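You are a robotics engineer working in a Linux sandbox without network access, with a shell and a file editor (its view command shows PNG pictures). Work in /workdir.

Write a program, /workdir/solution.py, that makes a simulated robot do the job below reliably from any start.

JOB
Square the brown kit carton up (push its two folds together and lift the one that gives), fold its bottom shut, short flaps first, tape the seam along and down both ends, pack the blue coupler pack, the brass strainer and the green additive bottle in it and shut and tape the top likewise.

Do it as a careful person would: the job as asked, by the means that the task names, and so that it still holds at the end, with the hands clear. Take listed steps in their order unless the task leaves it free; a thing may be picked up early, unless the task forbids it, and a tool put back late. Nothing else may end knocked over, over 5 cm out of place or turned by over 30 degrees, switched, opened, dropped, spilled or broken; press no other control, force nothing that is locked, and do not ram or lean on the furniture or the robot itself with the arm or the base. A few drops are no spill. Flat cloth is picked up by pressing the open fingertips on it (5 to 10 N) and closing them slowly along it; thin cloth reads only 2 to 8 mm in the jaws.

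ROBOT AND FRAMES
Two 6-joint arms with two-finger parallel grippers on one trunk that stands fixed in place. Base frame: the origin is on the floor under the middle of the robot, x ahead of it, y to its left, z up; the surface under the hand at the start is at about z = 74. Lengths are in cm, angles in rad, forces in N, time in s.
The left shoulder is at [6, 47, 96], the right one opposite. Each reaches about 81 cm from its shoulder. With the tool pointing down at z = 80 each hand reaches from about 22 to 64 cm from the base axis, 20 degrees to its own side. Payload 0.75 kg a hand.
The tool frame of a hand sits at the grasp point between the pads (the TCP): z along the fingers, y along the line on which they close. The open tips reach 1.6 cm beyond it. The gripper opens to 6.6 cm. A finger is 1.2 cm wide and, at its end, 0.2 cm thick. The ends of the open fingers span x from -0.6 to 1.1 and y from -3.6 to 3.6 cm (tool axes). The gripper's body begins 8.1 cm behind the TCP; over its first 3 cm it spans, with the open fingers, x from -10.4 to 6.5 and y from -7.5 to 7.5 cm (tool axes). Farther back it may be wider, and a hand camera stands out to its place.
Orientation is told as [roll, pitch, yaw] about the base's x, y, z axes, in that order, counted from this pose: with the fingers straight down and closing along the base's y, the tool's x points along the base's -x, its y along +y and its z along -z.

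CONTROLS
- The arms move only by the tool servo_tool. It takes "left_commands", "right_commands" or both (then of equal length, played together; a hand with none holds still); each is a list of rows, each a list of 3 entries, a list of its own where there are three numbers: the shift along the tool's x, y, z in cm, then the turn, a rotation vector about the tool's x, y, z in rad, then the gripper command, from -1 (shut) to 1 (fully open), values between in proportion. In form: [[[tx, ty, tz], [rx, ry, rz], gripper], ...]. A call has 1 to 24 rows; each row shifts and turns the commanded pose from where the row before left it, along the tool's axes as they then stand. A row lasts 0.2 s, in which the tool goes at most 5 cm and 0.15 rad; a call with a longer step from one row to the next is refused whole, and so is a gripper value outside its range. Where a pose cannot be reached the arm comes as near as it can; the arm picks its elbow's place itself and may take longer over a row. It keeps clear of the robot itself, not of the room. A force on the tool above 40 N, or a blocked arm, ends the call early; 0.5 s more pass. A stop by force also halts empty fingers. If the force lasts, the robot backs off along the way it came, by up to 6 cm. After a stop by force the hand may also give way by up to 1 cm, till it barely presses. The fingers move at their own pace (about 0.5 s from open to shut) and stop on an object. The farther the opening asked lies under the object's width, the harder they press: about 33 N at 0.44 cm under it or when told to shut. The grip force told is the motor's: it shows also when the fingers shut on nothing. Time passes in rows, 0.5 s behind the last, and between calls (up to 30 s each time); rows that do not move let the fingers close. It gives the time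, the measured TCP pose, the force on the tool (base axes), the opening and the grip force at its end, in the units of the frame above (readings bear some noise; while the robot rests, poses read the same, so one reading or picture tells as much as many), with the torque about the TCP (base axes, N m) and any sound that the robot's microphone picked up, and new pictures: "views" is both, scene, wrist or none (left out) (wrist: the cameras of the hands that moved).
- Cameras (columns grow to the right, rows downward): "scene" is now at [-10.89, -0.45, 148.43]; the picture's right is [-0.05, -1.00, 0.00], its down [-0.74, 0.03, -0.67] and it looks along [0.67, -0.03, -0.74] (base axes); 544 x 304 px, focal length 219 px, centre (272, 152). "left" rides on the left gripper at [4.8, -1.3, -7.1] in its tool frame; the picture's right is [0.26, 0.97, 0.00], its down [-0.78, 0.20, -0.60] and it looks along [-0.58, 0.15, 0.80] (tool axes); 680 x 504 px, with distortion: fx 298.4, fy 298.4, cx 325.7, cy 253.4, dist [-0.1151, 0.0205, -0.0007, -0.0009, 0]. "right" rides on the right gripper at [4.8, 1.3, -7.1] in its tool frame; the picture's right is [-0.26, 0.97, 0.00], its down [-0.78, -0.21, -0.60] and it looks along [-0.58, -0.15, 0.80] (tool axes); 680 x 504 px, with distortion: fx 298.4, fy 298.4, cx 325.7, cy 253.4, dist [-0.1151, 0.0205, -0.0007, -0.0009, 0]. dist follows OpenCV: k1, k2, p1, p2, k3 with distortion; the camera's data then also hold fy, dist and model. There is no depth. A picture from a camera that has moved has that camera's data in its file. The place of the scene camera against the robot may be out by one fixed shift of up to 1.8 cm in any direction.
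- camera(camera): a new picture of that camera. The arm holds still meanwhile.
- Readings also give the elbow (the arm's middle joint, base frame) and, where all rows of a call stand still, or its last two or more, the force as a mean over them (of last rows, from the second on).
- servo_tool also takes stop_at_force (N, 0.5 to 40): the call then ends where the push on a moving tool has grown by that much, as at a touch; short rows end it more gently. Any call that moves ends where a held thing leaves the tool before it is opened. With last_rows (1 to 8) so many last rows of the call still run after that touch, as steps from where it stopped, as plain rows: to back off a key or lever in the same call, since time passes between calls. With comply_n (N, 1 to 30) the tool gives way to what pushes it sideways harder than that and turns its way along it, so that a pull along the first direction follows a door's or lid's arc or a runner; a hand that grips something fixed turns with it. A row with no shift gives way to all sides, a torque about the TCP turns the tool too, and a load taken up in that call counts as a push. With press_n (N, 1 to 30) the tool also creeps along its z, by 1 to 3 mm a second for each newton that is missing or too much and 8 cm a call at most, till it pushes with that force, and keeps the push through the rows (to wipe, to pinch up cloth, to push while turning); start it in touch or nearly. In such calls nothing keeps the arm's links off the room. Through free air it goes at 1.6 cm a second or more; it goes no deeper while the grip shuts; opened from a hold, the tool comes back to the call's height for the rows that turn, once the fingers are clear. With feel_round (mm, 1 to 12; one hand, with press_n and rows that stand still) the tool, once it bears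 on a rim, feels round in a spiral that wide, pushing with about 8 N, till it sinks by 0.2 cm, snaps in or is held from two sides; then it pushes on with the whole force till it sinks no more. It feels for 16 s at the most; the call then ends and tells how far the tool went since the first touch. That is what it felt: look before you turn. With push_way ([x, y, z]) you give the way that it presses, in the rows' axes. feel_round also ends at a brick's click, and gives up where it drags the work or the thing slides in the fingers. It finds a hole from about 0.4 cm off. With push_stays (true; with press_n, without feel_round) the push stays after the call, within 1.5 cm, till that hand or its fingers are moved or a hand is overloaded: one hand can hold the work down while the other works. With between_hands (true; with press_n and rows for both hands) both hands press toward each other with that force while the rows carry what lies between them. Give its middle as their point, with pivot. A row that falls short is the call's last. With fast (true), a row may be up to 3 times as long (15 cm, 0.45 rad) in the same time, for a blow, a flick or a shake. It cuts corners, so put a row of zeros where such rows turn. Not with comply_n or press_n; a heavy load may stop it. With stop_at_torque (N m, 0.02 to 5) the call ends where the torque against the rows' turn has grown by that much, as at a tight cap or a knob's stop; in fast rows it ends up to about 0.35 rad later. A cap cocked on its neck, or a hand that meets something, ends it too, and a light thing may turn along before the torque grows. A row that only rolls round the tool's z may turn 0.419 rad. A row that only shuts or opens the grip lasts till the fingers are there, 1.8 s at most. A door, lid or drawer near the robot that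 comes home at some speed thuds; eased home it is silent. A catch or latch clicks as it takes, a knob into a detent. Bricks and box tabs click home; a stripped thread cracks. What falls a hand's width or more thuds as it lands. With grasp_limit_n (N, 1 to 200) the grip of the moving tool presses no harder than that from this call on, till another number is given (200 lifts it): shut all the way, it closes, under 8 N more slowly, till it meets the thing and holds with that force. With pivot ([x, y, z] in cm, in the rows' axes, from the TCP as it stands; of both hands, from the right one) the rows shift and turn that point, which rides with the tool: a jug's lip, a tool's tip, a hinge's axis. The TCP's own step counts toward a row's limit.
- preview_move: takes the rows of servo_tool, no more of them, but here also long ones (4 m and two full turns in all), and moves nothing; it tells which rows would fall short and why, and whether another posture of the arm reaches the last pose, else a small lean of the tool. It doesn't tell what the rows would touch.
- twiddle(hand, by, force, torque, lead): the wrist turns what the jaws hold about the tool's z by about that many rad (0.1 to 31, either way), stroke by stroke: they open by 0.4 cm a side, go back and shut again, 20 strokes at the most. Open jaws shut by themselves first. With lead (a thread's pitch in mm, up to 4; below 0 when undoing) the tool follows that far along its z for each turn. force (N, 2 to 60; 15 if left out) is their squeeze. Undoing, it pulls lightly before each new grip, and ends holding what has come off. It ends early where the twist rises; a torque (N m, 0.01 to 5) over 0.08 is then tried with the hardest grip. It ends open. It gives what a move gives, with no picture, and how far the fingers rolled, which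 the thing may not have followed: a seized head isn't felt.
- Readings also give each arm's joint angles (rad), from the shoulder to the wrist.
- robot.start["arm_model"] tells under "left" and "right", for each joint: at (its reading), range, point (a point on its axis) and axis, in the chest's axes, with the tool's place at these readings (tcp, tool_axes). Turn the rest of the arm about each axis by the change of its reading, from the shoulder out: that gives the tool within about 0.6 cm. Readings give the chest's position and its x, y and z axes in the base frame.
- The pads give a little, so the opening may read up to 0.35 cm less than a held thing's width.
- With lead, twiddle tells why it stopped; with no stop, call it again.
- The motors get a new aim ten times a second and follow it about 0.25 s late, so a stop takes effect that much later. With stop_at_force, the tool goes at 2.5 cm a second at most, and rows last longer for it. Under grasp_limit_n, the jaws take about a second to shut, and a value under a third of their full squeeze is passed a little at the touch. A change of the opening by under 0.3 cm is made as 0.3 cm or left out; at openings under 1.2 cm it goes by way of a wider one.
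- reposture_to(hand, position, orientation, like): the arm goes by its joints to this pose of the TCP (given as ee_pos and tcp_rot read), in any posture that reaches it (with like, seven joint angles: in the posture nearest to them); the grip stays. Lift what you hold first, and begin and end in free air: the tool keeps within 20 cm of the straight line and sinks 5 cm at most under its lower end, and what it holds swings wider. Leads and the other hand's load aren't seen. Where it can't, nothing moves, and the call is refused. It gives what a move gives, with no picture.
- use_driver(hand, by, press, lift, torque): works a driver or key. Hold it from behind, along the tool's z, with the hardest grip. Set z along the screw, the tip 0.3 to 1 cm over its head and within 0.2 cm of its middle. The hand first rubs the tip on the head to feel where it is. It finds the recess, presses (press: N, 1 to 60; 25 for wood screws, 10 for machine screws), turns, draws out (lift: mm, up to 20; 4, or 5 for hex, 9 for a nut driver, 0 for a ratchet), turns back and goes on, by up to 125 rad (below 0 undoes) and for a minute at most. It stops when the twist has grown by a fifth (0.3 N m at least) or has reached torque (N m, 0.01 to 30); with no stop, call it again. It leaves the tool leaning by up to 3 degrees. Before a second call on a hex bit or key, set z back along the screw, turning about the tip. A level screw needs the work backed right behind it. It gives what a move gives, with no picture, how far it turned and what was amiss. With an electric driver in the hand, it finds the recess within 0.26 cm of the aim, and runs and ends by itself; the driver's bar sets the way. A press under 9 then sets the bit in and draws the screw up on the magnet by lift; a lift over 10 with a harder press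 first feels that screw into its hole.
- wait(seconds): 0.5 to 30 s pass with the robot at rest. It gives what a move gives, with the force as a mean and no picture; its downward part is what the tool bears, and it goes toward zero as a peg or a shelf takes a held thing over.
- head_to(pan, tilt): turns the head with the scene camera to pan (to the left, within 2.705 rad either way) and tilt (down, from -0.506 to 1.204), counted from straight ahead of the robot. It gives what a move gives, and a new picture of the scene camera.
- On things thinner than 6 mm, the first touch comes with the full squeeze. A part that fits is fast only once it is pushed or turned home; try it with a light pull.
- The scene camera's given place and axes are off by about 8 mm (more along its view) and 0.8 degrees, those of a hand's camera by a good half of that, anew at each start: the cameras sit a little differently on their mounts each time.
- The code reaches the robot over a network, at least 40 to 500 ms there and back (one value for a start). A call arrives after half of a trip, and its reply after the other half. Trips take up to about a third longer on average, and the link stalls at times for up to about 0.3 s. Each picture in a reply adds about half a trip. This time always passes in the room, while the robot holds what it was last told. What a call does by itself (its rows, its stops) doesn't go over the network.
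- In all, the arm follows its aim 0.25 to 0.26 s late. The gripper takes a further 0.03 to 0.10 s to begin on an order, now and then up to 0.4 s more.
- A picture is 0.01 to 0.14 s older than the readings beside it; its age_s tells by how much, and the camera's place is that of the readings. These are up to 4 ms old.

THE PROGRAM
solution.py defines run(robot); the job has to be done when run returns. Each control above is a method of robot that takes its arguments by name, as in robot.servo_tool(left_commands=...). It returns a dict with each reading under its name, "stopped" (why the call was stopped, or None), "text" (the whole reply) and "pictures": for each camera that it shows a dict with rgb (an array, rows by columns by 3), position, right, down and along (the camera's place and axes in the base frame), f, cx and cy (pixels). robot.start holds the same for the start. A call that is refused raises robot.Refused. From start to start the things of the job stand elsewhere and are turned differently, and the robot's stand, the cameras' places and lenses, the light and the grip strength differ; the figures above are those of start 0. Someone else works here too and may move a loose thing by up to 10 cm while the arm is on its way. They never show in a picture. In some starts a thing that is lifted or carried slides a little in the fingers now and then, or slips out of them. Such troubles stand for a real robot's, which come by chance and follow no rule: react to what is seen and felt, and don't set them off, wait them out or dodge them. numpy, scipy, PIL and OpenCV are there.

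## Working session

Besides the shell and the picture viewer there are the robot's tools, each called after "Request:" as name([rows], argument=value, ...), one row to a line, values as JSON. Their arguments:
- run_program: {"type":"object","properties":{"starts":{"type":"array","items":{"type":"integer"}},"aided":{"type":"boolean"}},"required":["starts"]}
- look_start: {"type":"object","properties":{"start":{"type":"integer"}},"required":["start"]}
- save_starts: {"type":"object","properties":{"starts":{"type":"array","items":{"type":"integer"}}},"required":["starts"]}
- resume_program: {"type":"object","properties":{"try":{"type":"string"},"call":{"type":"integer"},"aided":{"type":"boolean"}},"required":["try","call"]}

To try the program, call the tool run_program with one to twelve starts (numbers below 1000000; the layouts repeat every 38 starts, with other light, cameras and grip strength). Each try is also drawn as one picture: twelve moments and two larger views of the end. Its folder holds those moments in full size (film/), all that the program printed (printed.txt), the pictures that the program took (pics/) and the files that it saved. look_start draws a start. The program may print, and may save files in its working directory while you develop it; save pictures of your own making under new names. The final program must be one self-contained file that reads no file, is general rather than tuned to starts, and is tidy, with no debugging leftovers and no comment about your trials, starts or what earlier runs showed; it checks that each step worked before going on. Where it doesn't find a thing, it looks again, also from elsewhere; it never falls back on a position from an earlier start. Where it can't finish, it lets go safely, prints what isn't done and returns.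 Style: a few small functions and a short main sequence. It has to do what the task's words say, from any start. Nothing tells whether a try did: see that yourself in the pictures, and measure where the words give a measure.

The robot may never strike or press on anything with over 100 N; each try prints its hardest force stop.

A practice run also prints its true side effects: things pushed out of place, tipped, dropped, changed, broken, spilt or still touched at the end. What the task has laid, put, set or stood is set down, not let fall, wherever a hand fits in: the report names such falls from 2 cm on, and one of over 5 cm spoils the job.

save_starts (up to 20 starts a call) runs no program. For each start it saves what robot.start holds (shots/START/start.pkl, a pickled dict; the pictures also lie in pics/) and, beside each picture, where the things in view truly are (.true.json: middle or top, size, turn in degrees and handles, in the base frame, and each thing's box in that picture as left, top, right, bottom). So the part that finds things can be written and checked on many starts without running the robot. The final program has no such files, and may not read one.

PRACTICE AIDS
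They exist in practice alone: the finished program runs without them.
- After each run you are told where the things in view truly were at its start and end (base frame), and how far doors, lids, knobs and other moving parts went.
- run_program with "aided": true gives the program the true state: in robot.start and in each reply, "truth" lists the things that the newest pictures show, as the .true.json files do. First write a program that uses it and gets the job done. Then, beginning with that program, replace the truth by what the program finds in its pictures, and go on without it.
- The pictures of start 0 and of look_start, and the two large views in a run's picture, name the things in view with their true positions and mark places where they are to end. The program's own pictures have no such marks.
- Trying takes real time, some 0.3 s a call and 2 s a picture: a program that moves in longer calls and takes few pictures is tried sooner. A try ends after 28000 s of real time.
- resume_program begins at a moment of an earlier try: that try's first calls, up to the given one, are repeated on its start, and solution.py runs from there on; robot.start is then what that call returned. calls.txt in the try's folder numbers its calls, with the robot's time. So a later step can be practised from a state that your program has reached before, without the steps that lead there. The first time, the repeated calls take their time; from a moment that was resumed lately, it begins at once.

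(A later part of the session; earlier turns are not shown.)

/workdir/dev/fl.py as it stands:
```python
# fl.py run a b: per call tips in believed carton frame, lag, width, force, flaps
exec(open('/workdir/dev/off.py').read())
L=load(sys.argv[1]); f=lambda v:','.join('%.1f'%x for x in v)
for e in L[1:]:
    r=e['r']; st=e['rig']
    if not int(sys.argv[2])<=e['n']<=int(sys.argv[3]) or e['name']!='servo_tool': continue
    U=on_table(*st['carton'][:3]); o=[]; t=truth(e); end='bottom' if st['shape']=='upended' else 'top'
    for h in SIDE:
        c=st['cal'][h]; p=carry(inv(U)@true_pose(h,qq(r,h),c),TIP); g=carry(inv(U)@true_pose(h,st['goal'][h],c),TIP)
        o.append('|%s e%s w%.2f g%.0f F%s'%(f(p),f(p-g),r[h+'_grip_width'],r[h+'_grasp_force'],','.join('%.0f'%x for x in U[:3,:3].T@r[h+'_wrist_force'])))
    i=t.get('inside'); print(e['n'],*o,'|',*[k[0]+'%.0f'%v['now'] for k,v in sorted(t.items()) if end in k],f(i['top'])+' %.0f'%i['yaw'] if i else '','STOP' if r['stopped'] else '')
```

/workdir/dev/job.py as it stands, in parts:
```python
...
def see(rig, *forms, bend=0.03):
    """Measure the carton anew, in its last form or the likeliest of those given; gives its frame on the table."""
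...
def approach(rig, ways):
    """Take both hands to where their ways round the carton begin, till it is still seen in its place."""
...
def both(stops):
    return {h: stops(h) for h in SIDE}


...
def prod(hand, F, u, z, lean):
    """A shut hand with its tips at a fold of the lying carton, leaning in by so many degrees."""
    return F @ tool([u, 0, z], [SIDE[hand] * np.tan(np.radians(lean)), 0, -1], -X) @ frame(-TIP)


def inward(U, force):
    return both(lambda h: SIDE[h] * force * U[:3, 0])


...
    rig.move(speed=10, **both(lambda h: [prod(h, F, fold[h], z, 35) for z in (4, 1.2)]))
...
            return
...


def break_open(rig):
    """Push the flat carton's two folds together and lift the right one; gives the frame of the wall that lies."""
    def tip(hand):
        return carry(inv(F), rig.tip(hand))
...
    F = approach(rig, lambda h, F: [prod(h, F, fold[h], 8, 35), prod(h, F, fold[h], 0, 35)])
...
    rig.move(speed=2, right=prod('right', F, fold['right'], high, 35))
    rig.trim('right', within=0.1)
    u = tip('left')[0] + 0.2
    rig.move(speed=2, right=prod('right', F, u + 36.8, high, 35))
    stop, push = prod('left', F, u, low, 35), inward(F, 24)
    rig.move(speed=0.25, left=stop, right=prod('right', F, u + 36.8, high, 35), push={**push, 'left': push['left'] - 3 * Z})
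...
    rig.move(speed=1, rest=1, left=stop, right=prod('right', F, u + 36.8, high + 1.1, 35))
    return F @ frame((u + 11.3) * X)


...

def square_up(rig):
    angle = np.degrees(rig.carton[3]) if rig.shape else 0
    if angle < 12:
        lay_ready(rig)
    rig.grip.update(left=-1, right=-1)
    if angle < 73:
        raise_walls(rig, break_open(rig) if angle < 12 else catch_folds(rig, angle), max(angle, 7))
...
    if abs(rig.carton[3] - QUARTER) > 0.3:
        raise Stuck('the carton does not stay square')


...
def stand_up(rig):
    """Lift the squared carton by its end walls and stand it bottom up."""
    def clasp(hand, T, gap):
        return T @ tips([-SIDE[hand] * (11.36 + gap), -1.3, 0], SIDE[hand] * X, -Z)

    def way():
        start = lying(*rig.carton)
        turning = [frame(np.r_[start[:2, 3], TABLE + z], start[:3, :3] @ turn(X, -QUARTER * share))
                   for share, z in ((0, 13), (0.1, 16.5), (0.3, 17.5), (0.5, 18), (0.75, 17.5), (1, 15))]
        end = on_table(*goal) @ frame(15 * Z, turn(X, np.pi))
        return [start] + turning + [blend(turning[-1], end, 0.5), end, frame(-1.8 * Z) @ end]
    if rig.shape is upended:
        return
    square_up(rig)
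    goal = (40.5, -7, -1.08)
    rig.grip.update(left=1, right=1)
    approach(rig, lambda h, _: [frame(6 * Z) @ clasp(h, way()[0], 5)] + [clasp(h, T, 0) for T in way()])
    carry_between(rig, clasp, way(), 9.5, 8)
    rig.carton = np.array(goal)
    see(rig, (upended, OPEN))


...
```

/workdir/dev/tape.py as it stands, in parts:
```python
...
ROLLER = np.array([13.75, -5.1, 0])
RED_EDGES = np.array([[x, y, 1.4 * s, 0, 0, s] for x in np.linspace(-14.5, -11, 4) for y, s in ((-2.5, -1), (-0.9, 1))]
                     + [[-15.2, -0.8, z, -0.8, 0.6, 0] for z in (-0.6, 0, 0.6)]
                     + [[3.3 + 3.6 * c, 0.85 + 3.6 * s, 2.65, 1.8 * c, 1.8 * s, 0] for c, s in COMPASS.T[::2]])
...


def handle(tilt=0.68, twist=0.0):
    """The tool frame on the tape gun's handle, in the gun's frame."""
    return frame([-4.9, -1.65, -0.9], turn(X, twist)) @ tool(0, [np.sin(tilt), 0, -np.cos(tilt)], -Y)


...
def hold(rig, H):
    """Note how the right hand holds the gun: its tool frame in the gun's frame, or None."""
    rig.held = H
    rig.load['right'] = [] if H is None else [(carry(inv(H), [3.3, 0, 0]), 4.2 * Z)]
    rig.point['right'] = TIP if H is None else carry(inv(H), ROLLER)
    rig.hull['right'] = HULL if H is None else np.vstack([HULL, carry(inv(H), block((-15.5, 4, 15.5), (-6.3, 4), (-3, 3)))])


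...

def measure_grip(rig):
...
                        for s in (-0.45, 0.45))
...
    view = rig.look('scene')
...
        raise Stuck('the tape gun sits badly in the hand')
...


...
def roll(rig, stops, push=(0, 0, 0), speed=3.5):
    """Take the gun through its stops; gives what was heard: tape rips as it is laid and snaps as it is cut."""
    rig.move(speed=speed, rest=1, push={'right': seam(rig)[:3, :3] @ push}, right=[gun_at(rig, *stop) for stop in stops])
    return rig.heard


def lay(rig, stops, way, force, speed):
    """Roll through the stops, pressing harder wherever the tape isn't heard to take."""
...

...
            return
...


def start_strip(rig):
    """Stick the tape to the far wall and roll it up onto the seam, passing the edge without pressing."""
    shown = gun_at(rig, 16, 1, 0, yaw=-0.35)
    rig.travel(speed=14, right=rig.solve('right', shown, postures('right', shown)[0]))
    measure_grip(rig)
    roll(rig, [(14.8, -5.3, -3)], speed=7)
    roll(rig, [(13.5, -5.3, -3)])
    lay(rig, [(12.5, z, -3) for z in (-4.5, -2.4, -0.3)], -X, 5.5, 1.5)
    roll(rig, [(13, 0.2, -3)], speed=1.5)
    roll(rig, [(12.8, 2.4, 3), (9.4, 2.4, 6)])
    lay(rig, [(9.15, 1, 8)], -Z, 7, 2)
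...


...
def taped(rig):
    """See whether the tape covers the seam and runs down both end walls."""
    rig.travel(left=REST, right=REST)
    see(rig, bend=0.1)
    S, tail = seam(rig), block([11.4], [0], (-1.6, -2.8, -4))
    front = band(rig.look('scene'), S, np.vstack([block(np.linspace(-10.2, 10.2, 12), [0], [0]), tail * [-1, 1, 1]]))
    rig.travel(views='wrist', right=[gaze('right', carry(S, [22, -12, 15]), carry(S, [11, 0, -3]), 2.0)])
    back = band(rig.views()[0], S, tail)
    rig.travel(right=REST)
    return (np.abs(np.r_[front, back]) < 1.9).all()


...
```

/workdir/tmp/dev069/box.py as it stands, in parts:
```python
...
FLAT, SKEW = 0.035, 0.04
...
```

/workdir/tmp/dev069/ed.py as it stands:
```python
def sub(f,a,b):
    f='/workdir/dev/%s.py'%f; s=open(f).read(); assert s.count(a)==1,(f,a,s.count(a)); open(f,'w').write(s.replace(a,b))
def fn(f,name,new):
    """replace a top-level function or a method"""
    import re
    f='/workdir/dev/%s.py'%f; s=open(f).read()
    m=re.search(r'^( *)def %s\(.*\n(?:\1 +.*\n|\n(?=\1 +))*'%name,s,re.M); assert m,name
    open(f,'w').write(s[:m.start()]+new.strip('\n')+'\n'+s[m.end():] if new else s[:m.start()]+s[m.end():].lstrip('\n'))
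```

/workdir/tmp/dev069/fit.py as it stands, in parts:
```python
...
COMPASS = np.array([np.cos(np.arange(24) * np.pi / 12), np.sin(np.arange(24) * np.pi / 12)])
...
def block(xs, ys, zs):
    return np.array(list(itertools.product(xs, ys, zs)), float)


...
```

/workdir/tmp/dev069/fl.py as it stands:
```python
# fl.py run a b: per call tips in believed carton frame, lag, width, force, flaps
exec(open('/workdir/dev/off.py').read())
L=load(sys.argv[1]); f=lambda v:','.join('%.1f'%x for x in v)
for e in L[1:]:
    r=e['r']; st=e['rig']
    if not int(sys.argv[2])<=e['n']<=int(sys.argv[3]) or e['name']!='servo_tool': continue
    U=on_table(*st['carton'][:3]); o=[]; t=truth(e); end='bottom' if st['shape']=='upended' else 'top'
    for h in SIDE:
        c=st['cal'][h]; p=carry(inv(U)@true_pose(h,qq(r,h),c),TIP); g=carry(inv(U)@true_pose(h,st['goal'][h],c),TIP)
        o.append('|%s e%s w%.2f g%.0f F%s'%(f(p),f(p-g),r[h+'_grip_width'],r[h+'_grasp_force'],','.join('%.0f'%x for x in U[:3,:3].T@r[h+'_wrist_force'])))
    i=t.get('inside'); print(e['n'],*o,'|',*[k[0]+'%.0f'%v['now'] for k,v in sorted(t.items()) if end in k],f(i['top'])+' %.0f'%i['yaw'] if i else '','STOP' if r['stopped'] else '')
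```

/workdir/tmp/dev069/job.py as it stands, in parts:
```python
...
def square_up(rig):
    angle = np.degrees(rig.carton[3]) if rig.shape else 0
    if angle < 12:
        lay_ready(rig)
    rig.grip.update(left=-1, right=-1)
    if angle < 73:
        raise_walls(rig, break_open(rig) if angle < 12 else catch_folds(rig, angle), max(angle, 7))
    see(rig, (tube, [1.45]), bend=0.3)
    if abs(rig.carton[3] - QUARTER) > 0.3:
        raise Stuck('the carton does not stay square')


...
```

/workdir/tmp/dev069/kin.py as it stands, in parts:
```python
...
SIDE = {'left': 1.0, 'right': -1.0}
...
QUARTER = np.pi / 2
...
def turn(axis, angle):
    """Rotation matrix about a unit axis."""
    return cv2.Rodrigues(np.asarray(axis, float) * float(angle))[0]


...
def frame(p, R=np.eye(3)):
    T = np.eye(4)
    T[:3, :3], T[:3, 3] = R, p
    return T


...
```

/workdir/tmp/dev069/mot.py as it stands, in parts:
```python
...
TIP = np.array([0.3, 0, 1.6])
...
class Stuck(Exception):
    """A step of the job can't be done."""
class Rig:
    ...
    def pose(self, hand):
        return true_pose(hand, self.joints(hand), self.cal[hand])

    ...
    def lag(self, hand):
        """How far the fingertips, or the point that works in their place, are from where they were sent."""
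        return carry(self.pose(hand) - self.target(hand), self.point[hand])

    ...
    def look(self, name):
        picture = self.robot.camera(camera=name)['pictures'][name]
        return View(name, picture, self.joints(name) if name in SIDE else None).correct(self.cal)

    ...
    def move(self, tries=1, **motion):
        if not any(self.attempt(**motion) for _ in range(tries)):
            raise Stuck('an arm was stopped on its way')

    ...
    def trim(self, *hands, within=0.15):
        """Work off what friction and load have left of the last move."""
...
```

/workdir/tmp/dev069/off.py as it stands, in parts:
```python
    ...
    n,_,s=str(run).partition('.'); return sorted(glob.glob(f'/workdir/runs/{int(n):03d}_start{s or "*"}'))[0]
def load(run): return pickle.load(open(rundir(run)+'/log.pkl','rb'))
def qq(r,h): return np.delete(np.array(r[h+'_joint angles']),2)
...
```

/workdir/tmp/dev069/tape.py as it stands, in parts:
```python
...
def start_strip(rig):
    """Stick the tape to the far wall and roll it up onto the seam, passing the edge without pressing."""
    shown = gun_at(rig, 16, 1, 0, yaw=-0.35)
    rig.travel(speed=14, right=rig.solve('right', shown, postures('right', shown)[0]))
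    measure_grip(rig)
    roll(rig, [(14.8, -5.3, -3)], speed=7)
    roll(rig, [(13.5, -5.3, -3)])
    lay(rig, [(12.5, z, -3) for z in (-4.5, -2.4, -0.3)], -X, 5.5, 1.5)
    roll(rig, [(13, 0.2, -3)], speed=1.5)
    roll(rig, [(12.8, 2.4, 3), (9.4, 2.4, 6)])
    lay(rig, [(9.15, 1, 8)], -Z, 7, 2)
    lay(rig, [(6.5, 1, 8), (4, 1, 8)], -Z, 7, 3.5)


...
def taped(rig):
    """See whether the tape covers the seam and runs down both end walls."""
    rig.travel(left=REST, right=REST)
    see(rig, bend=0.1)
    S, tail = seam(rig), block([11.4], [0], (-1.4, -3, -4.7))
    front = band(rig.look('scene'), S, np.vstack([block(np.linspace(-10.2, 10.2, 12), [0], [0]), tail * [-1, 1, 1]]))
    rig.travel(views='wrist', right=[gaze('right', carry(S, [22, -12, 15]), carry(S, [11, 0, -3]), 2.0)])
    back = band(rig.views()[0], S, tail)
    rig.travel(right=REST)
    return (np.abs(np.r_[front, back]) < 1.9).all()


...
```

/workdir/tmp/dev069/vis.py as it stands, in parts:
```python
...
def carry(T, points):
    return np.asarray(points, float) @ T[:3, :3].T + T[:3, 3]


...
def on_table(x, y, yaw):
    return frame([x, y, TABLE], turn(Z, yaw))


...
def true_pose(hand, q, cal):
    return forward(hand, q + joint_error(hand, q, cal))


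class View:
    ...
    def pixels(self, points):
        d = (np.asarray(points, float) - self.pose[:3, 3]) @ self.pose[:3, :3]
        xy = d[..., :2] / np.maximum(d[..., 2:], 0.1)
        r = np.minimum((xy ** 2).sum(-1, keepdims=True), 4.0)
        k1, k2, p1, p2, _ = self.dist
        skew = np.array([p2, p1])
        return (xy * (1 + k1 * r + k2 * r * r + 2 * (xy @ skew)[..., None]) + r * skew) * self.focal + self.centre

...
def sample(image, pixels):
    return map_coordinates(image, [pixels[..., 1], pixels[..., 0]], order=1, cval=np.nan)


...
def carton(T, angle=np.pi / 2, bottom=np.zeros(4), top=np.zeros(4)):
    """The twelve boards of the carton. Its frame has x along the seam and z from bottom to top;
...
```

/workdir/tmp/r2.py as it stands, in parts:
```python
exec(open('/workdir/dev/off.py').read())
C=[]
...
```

View /workdir/tmp/a.png

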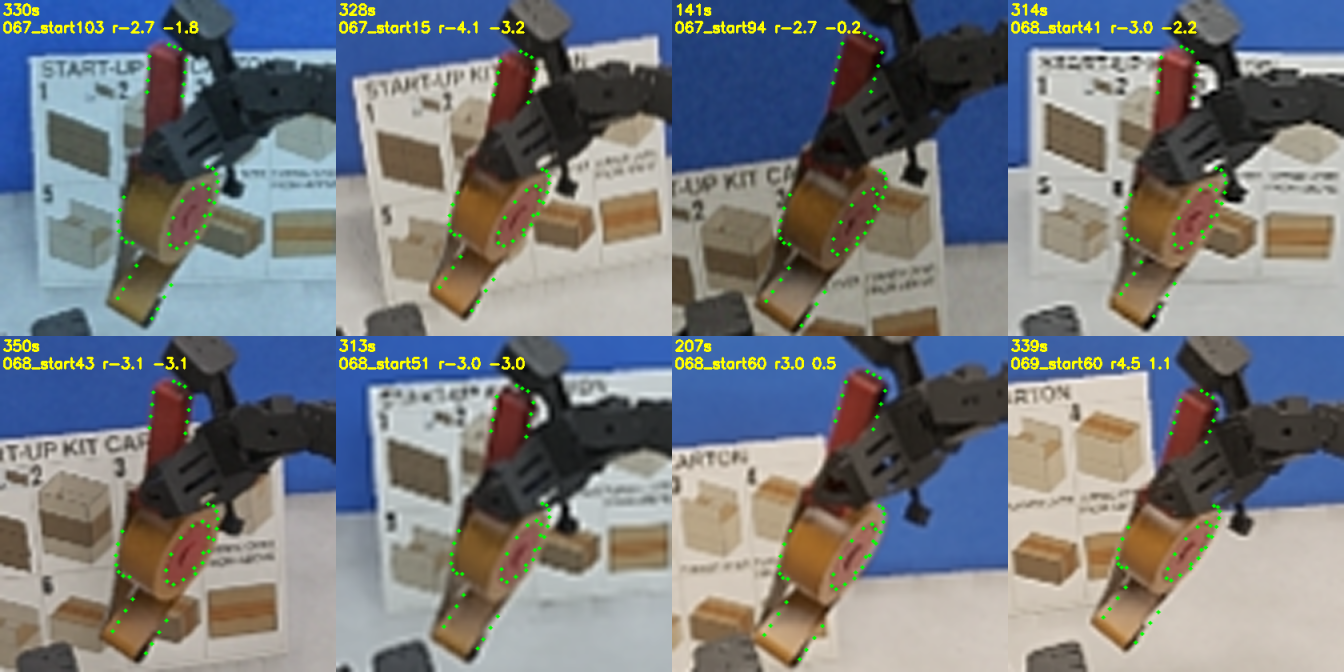

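```bash
cd /workdir && cat dev/ed.py && rm -rf tmp/dev069 && cp -r dev tmp/dev069 && python3 - <<'E'
exec(open('dev/ed.py').read())
sub('tape','''                     + [[3.3 + 3.6 * c, 0.85 + 3.6 * s, 2.65, 1.8 * c, 1.8 * s, 0] for c, s in COMPASS.T[::2]])
''','''                     + [[3.3 + 3.6 * c, 0.85 + 3.6 * s, 2.65, 1.8 * c, 1.8 * s, 0] for c, s in COMPASS.T[::2]])
TAPE_EDGES = np.array([[x, 12.7 - 1.127 * x, 2.4 * s, 0, 0, s] for x in (12, 13, 14, 14.8) for s in (-1, 1)])
''')
fn('tape','measure_grip','''def measure_grip(rig):
    """See from the edges of its handle, hub and tape how the upright gun sits in the hand: pitched, slid and sunk."""
    def contrast(edges, hue):
        image = view.vivid * ((view.hue + 30) % 360 < hue + 30)
        inner, outer = ((edges[:, :3] + s * edges[:, 3:]) @ guns[:, :3, :3].transpose(0, 2, 1) + guns[:, None, :3, 3]
                        for s in (-0.45, 0.45))
        return np.nan_to_num(sample(image, view.pixels(inner)) - sample(image, view.pixels(outer))).sum(1)
    view = rig.look('scene')
    slips = block(np.linspace(-0.4, 0.4, 55), np.linspace(-3, 1.5, 19), np.linspace(-1.6, 1.6, 17))
    grips = np.array([frame([slid, 0, sunk]) @ handle(0.68 + pitch) for pitch, slid, sunk in slips])
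    guns = rig.pose('right') @ inv(grips)
    score = contrast(RED_EDGES, 17) + contrast(TAPE_EDGES, 50) - np.abs(slips) @ [0.7, 0.03, 0.2]
    if score.max() < 1.4:
        raise Stuck('the tape gun sits badly in the hand')
    hold(rig, grips[score.argmax()])
''')
sub('tape','''def start_strip(rig):''','''def level_roller(rig):
    """Roll the first bit of the seam, rocking the gun sideways till the tape is heard to take."""
    measured = rig.held
    for k, rock in enumerate((0, 0, -0.05, 0.05, -0.1, 0.1)):
        hold(rig, frame(ROLLER, turn(Y, rock)) @ frame(-ROLLER) @ measured)
        if 'rip' in roll(rig, [(6.7 - 0.2 * k, 1, 8)], -(10 if k else 7) * Z):
            return
    raise Stuck('the tape does not stick to the seam')


def start_strip(rig):''')
sub('tape','''    lay(rig, [(6.5, 1, 8), (4, 1, 8)], -Z, 7, 3.5)''','''    level_roller(rig)
    lay(rig, [(4, 1, 8)], -Z, 7, 3.5)''')
sub('tape','(-1.4, -3, -4.7)','(-1.6, -2.8, -4)')
fn('job','break_open','''def touch_down(rig, F, fold):
    """Lower the fingertips beside the folds till the table holds them back."""
    level = dict.fromkeys(SIDE, -0.3)
    rig.move(speed=10, **both(lambda h: [prod(h, F, fold[h], z, 35) for z in (4, 1.2)]))
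    for _ in range(8):
        rig.move(speed=2, rest=2, **both(lambda h: prod(h, F, fold[h], level[h], 35)))
        free = [h for h in SIDE if rig.reply[h + '_wrist_force'][2] + 10 * rig.lag(h)[2] < 12]
        if not free:
            return
        level.update({h: level[h] - 0.25 for h in free})
    raise Stuck('the fingertips do not meet the table')


def break_open(rig):
    """Push the flat carton's two folds together and lift the right one; gives the frame of the wall that lies."""
    def tip(hand):
        return carry(inv(F), rig.tip(hand))
    fold = {'left': -12.2, 'right': 27.6}
    F = approach(rig, lambda h, F: [prod(h, F, fold[h], 8, 35), prod(h, F, fold[h], 0, 35)])
    touch_down(rig, F, fold)
    low, high = tip('left')[2] + 0.1, tip('right')[2] + 0.62
    rig.move(speed=2, right=prod('right', F, fold['right'], high, 35))
    rig.trim('right', within=0.1)
    u = tip('left')[0] + 0.2
    rig.move(speed=2, right=prod('right', F, u + 36.8, high, 35))
    stop, push = prod('left', F, u, low, 35), inward(F, 24)
    rig.move(speed=0.25, left=stop, right=prod('right', F, u + 36.8, high, 35), push={**push, 'left': push['left'] - 3 * Z})
    if (tip('right') - tip('left'))[0] < 34.5:
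        raise Stuck('a fingertip slid over its fold')
    rig.move(speed=1, rest=1, left=stop, right=prod('right', F, u + 36.8, high + 1.1, 35))
    return F @ frame((u + 11.3) * X)
''')
sub('job','''    see(rig, (tube, [1.45]), bend=0.3)
''','''    see(rig, (tube, [FLAT]), (tube, [1.45]), bend=0.3)
''')
sub('job','''    goal = (40.5, -7, -1.08)
''','''    square_up(rig)
    goal = (40.5, -7, -1.08)
''')
E
cat > tmp/t1.py <<'E'
exec(open('/workdir/dev/off.py').read())
for d in sorted(glob.glob(sys.argv[1])):
    L=pickle.load(open(d+'/log.pkl','rb'))
    for i,e in enumerate(L[1:],1):
        st=e['rig']
        if st and st.get('step')==2 and np.linalg.norm(st['push']['right'])>23 and np.linalg.norm(L[i-1]['rig']['push']['right'])<1:
            U=on_table(*st['carton'][:3]); j=i
            while L[j]['name']!='camera': j-=1
            def row(e,h):
                c=e['rig']['cal'][h]; p=carry(inv(U)@true_pose(h,qq(e['r'],h),c),TIP); g=carry(inv(U)@true_pose(h,e['rig']['goal'][h],c),TIP)
                return 'u%.1f z%.2f e%.1f F%.0f'%(p[0],p[2],(p-g)[2],e['r'][h+'_wrist_force'][2])
            print(d[5:].replace('_start','.'),'L',row(L[j+1],'left')[6:],row(L[j+2],'left')[6:],row(e,'left'),'| R',row(L[j+1],'right')[5:],row(L[j+2],'right')[5:],row(e,'right'))
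E
python3 tmp/t1.py 'runs/06[789]*'
```

```text
def sub(f,a,b):
    f='/workdir/dev/%s.py'%f; s=open(f).read(); assert s.count(a)==1,(f,a,s.count(a)); open(f,'w').write(s.replace(a,b))
def fn(f,name,new):
    """replace a top-level function or a method"""
    import re
    f='/workdir/dev/%s.py'%f; s=open(f).read()
    m=re.search(r'^( *)def %s\(.*\n(?:\1 +.*\n|\n(?=\1 +))*'%name,s,re.M); assert m,name
    open(f,'w').write(s[:m.start()]+new.strip('\n')+'\n'+s[m.end():] if new else s[:m.start()]+s[m.end():].lstrip('\n'))
067.10 L  z1.68 e0.5 F1  z-0.13 e0.2 F1 u-11.6 z0.07 e0.0 F-2 | R  z1.29 e0.1 F1  z0.07 e0.4 F10 u25.1 z0.78 e0.1 F1
067.103 L  z1.35 e0.1 F2  z-0.02 e0.3 F3 u-11.7 z-0.03 e-0.2 F-1 | R  z1.58 e0.4 F2  z-0.04 e0.3 F6 u25.4 z0.69 e0.1 F2
067.15 L  z1.41 e0.2 F2  z-0.12 e0.2 F2 u-11.7 z-0.16 e-0.2 F-0 | R  z1.45 e0.3 F2  z0.12 e0.4 F12 u25.5 z0.86 e0.1 F1
067.15 L  z1.22 e0.0 F2  z-0.27 e0.0 F2 u-11.7 z-0.24 e-0.1 F6 | R  z1.26 e0.1 F2  z0.08 e0.4 F12 u25.6 z0.79 e0.1 F6
067.94 L  z1.57 e0.4 F1  z-0.09 e0.2 F2 u-11.5 z-0.03 e-0.1 F-2 | R  z1.30 e0.1 F3  z0.04 e0.3 F9 u25.3 z0.65 e-0.0 F2
068.41 L  z1.38 e0.2 F2  z0.33 e0.6 F11 u-11.7 z0.30 e-0.2 F-3 | R  z1.24 e0.0 F1  z0.09 e0.4 F12 u25.2 z0.73 e0.0 F2
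068.43 L  z1.31 e0.1 F2  z0.02 e0.3 F7 u-11.7 z0.02 e-0.1 F-2 | R  z1.17 e-0.0 F2  z-0.01 e0.3 F10 u25.1 z0.69 e0.1 F3
068.44 L  z1.43 e0.2 F2  z-0.01 e0.3 F7 u-11.4 z0.04 e-0.1 F1 | R  z1.34 e0.1 F2  z0.02 e0.3 F10 u25.2 z0.58 e-0.1 F2
068.46 L  z1.51 e0.3 F2  z-0.09 e0.2 F4 u-11.4 z0.03 e-0.0 F0 | R  z1.51 e0.3 F1  z0.08 e0.4 F7 u25.4 z0.81 e0.1 F2
068.51 L  z1.25 e0.1 F1  z0.15 e0.5 F7 u-11.7 z0.06 e-0.2 F-4 | R  z1.24 e0.0 F2  z0.16 e0.5 F13 u25.6 z0.82 e0.0 F2
068.60 L  z1.29 e0.1 F2  z0.00 e0.3 F7 u-11.4 z0.10 e-0.1 F-3 | R  z1.30 e0.1 F2  z-0.15 e0.1 F2 u25.2 z0.57 e0.1 F2
068.63 L  z1.43 e0.2 F2  z-0.13 e0.2 F2 u-11.7 z-0.20 e-0.2 F-2 | R  z1.19 e-0.0 F2  z0.04 e0.3 F11 u25.1 z0.63 e-0.0 F2
069.54 L  z1.58 e0.4 F2  z0.14 e0.4 F1 u-8.7 z1.30 e1.0 F-3 | R  z1.02 e-0.2 F2  z0.07 e0.4 F11 u22.7 z1.18 e0.5 F1
069.54 L  z1.38 e0.2 F3  z-0.17 e0.1 F2 u-8.9 z0.92 e0.9 F-2 | R  z1.28 e0.1 F1  z0.06 e0.4 F10 u22.6 z1.20 e0.5 F0
069.54 L  z1.38 e0.2 F2  z-0.13 e0.2 F1 u-11.7 z-0.15 e-0.2 F-1 | R  z1.24 e0.0 F2  z0.08 e0.4 F8 u26.0 z0.67 e-0.0 F2
069.55 L  z1.43 e0.2 F1  z0.01 e0.3 F5 u-11.5 z0.12 e-0.0 F-0 | R  z1.13 e-0.1 F2  z0.07 e0.4 F10 u25.5 z0.71 e0.0 F1
069.60 L  z1.44 e0.2 F2  z-0.03 e0.3 F3 u-11.4 z0.04 e-0.1 F-2 | R  z1.46 e0.3 F1  z-0.10 e0.2 F7 u25.3 z0.34 e-0.2 F0
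069.63 L  z1.47 e0.3 F2  z0.06 e0.4 F5 u-11.5 z0.09 e-0.1 F-2 | R  z1.31 e0.1 F3  z0.04 e0.3 F9 u25.1 z0.69 e0.0 F2
069.73 L  z1.26 e0.1 F2  z0.04 e0.3 F6 u-11.5 z0.17 e-0.0 F-2 | R  z1.16 e-0.0 F2  z0.06 e0.4 F12 u25.2 z0.71 e0.0 F2
```

```bash
cd /workdir && grep -n "def touch_down" -A12 dev/job.py | head -20; python3 dev/fl.py 69.54 165 176 | cut -c1-170
```

```text
92:def touch_down(rig, F, fold):
93-    """Lower the fingertips beside the folds till the table holds them back."""
94-    level = dict.fromkeys(SIDE, -0.3)
95-    rig.move(speed=10, **both(lambda h: [prod(h, F, fold[h], z, 35) for z in (4, 1.2)]))
96-    for _ in range(8):
97-        rig.move(speed=2, rest=2, **both(lambda h: prod(h, F, fold[h], level[h], 35)))
98-        free = [h for h in SIDE if rig.reply[h + '_wrist_force'][2] + 10 * rig.lag(h)[2] < 12]
99-        if not free:
100-            return
101-        level.update({h: level[h] - 0.25 for h in free})
102-    raise Stuck('the fingertips do not meet the table')
103-
104-
165 |-11.8,0.1,1.4 e0.1,0.1,0.2 w0.00 g25 F-3,-2,2 |27.3,-0.2,1.2 e0.0,-0.2,0.0 w0.00 g26 F1,-1,2 | b0 f0 l0 r0 34.8,1.9,81.8 -84 
166 |-11.7,0.2,-0.1 e0.2,0.2,0.2 w0.00 g25 F-2,-1,1 |27.2,0.1,0.1 e-0.1,0.1,0.4 w0.00 g26 F5,-7,8 | b0 f0 l0 r0 34.8,1.9,81.8 -84 
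167 |-11.6,0.2,-0.1 e0.3,0.2,0.2 w0.00 g25 F-0,-1,2 |27.3,-0.3,0.6 e-0.0,-0.3,-0.1 w0.00 g26 F-1,2,-3 | b0 f0 l0 r0 34.8,1.9,81.8 -84 
168 |-11.6,0.2,-0.1 e0.3,0.2,0.2 w0.00 g25 F-2,-1,2 |27.3,-0.1,0.7 e-0.0,-0.1,0.0 w0.00 g26 F1,-1,-3 | b0 f0 l0 r0 34.8,1.9,81.8 -84 
169 |-11.7,0.4,-0.2 e0.2,0.4,0.1 w0.00 g25 F-6,-2,4 |26.1,0.4,0.8 e0.7,0.4,0.1 w0.00 g26 F9,-4,6 | b0 f0 l0 r0 34.9,2.1,81.8 -84 
170 |-11.7,0.4,-0.2 e-0.4,0.4,-0.2 w0.00 g25 F-32,1,-1 |26.0,0.5,0.7 e0.6,0.5,-0.0 w0.00 g27 F31,-0,2 | b0 f0 l0 r0 34.8,2.2,81.9 -84 
171 |-11.6,0.5,-0.0 e-0.3,0.5,-0.1 w0.00 g25 F-31,-1,-2 |26.1,-0.1,1.6 e0.6,-0.1,-0.2 w0.00 g27 F30,3,-3 | b0 f0 l-0 r0 34.8,2.4,82.2 -85 
172 |-11.5,0.2,0.0 e-0.6,0.2,-0.4 w0.00 g24 F-27,3,-5 |26.0,-0.2,3.7 e0.7,-0.2,-0.2 w0.00 g28 F28,3,-0 | b0 f1 l-0 r0 34.5,2.7,82.9 -85 
173 |-9.9,-0.8,1.2 e1.2,-0.8,0.7 w0.00 g25 F2,3,-3 |23.1,-0.7,6.8 e-1.3,-0.7,0.2 w0.00 g26 F-1,3,-2 | b0 f1 l-0 r0 33.4,4.5,81.8 -85 
174 |-10.8,-0.3,1.1 e0.6,-0.3,0.7 w0.00 g25 F2,3,-2 |21.8,-0.6,9.9 e-0.5,-0.6,0.0 w0.00 g26 F1,-2,1 | b0 f1 l-0 r0 33.4,4.5,81.8 -85 
175 |-9.6,-0.0,1.5 e0.2,-0.0,0.4 w0.00 g25 F-2,-2,2 |19.2,-0.2,13.3 e-0.5,-0.2,0.1 w0.00 g25 F1,1,-2 | b0 f1 l-0 r0 33.4,4.5,81.8 -85 
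176 |-4.8,-0.1,4.5 e0.0,-0.1,0.3 w0.00 g25 F-1,-2,3 |13.7,0.1,14.5 e-0.2,0.1,0.2 w0.00 g26 F2,-4,0 | b0 f1 l-0 r0 33.4,4.5,81.8 -85 
```

```bash
cd /workdir && python3 - <<'E'
exec(open('dev/ed.py').read())
fn('job','touch_down','''def touch_down(rig, F, fold):
    """Lower the fingertips beside the folds till each is felt to bear on the table."""
    rig.move(speed=10, **both(lambda h: [prod(h, F, fold[h], z, 35) for z in (4, 1.2)]))
    level = dict.fromkeys(SIDE, -0.2)
    for _ in range(8):
        rig.move(speed=2, rest=2, **both(lambda h: prod(h, F, fold[h], level[h], 35)))
        free = [h for h in SIDE if rig.reply[h + '_wrist_force'][2] < 6.5]
        if not free:
            return
        level.update({h: level[h] - 0.22 for h in free})
    raise Stuck('the fingertips do not meet the table')
''')
sub('job','''    square_up(rig)
    goal = (40.5''','''    if rig.carton[3] < QUARTER - 0.3:
        square_up(rig)
    goal = (40.5''')
E
./mk main
```

```text
(no output)
```

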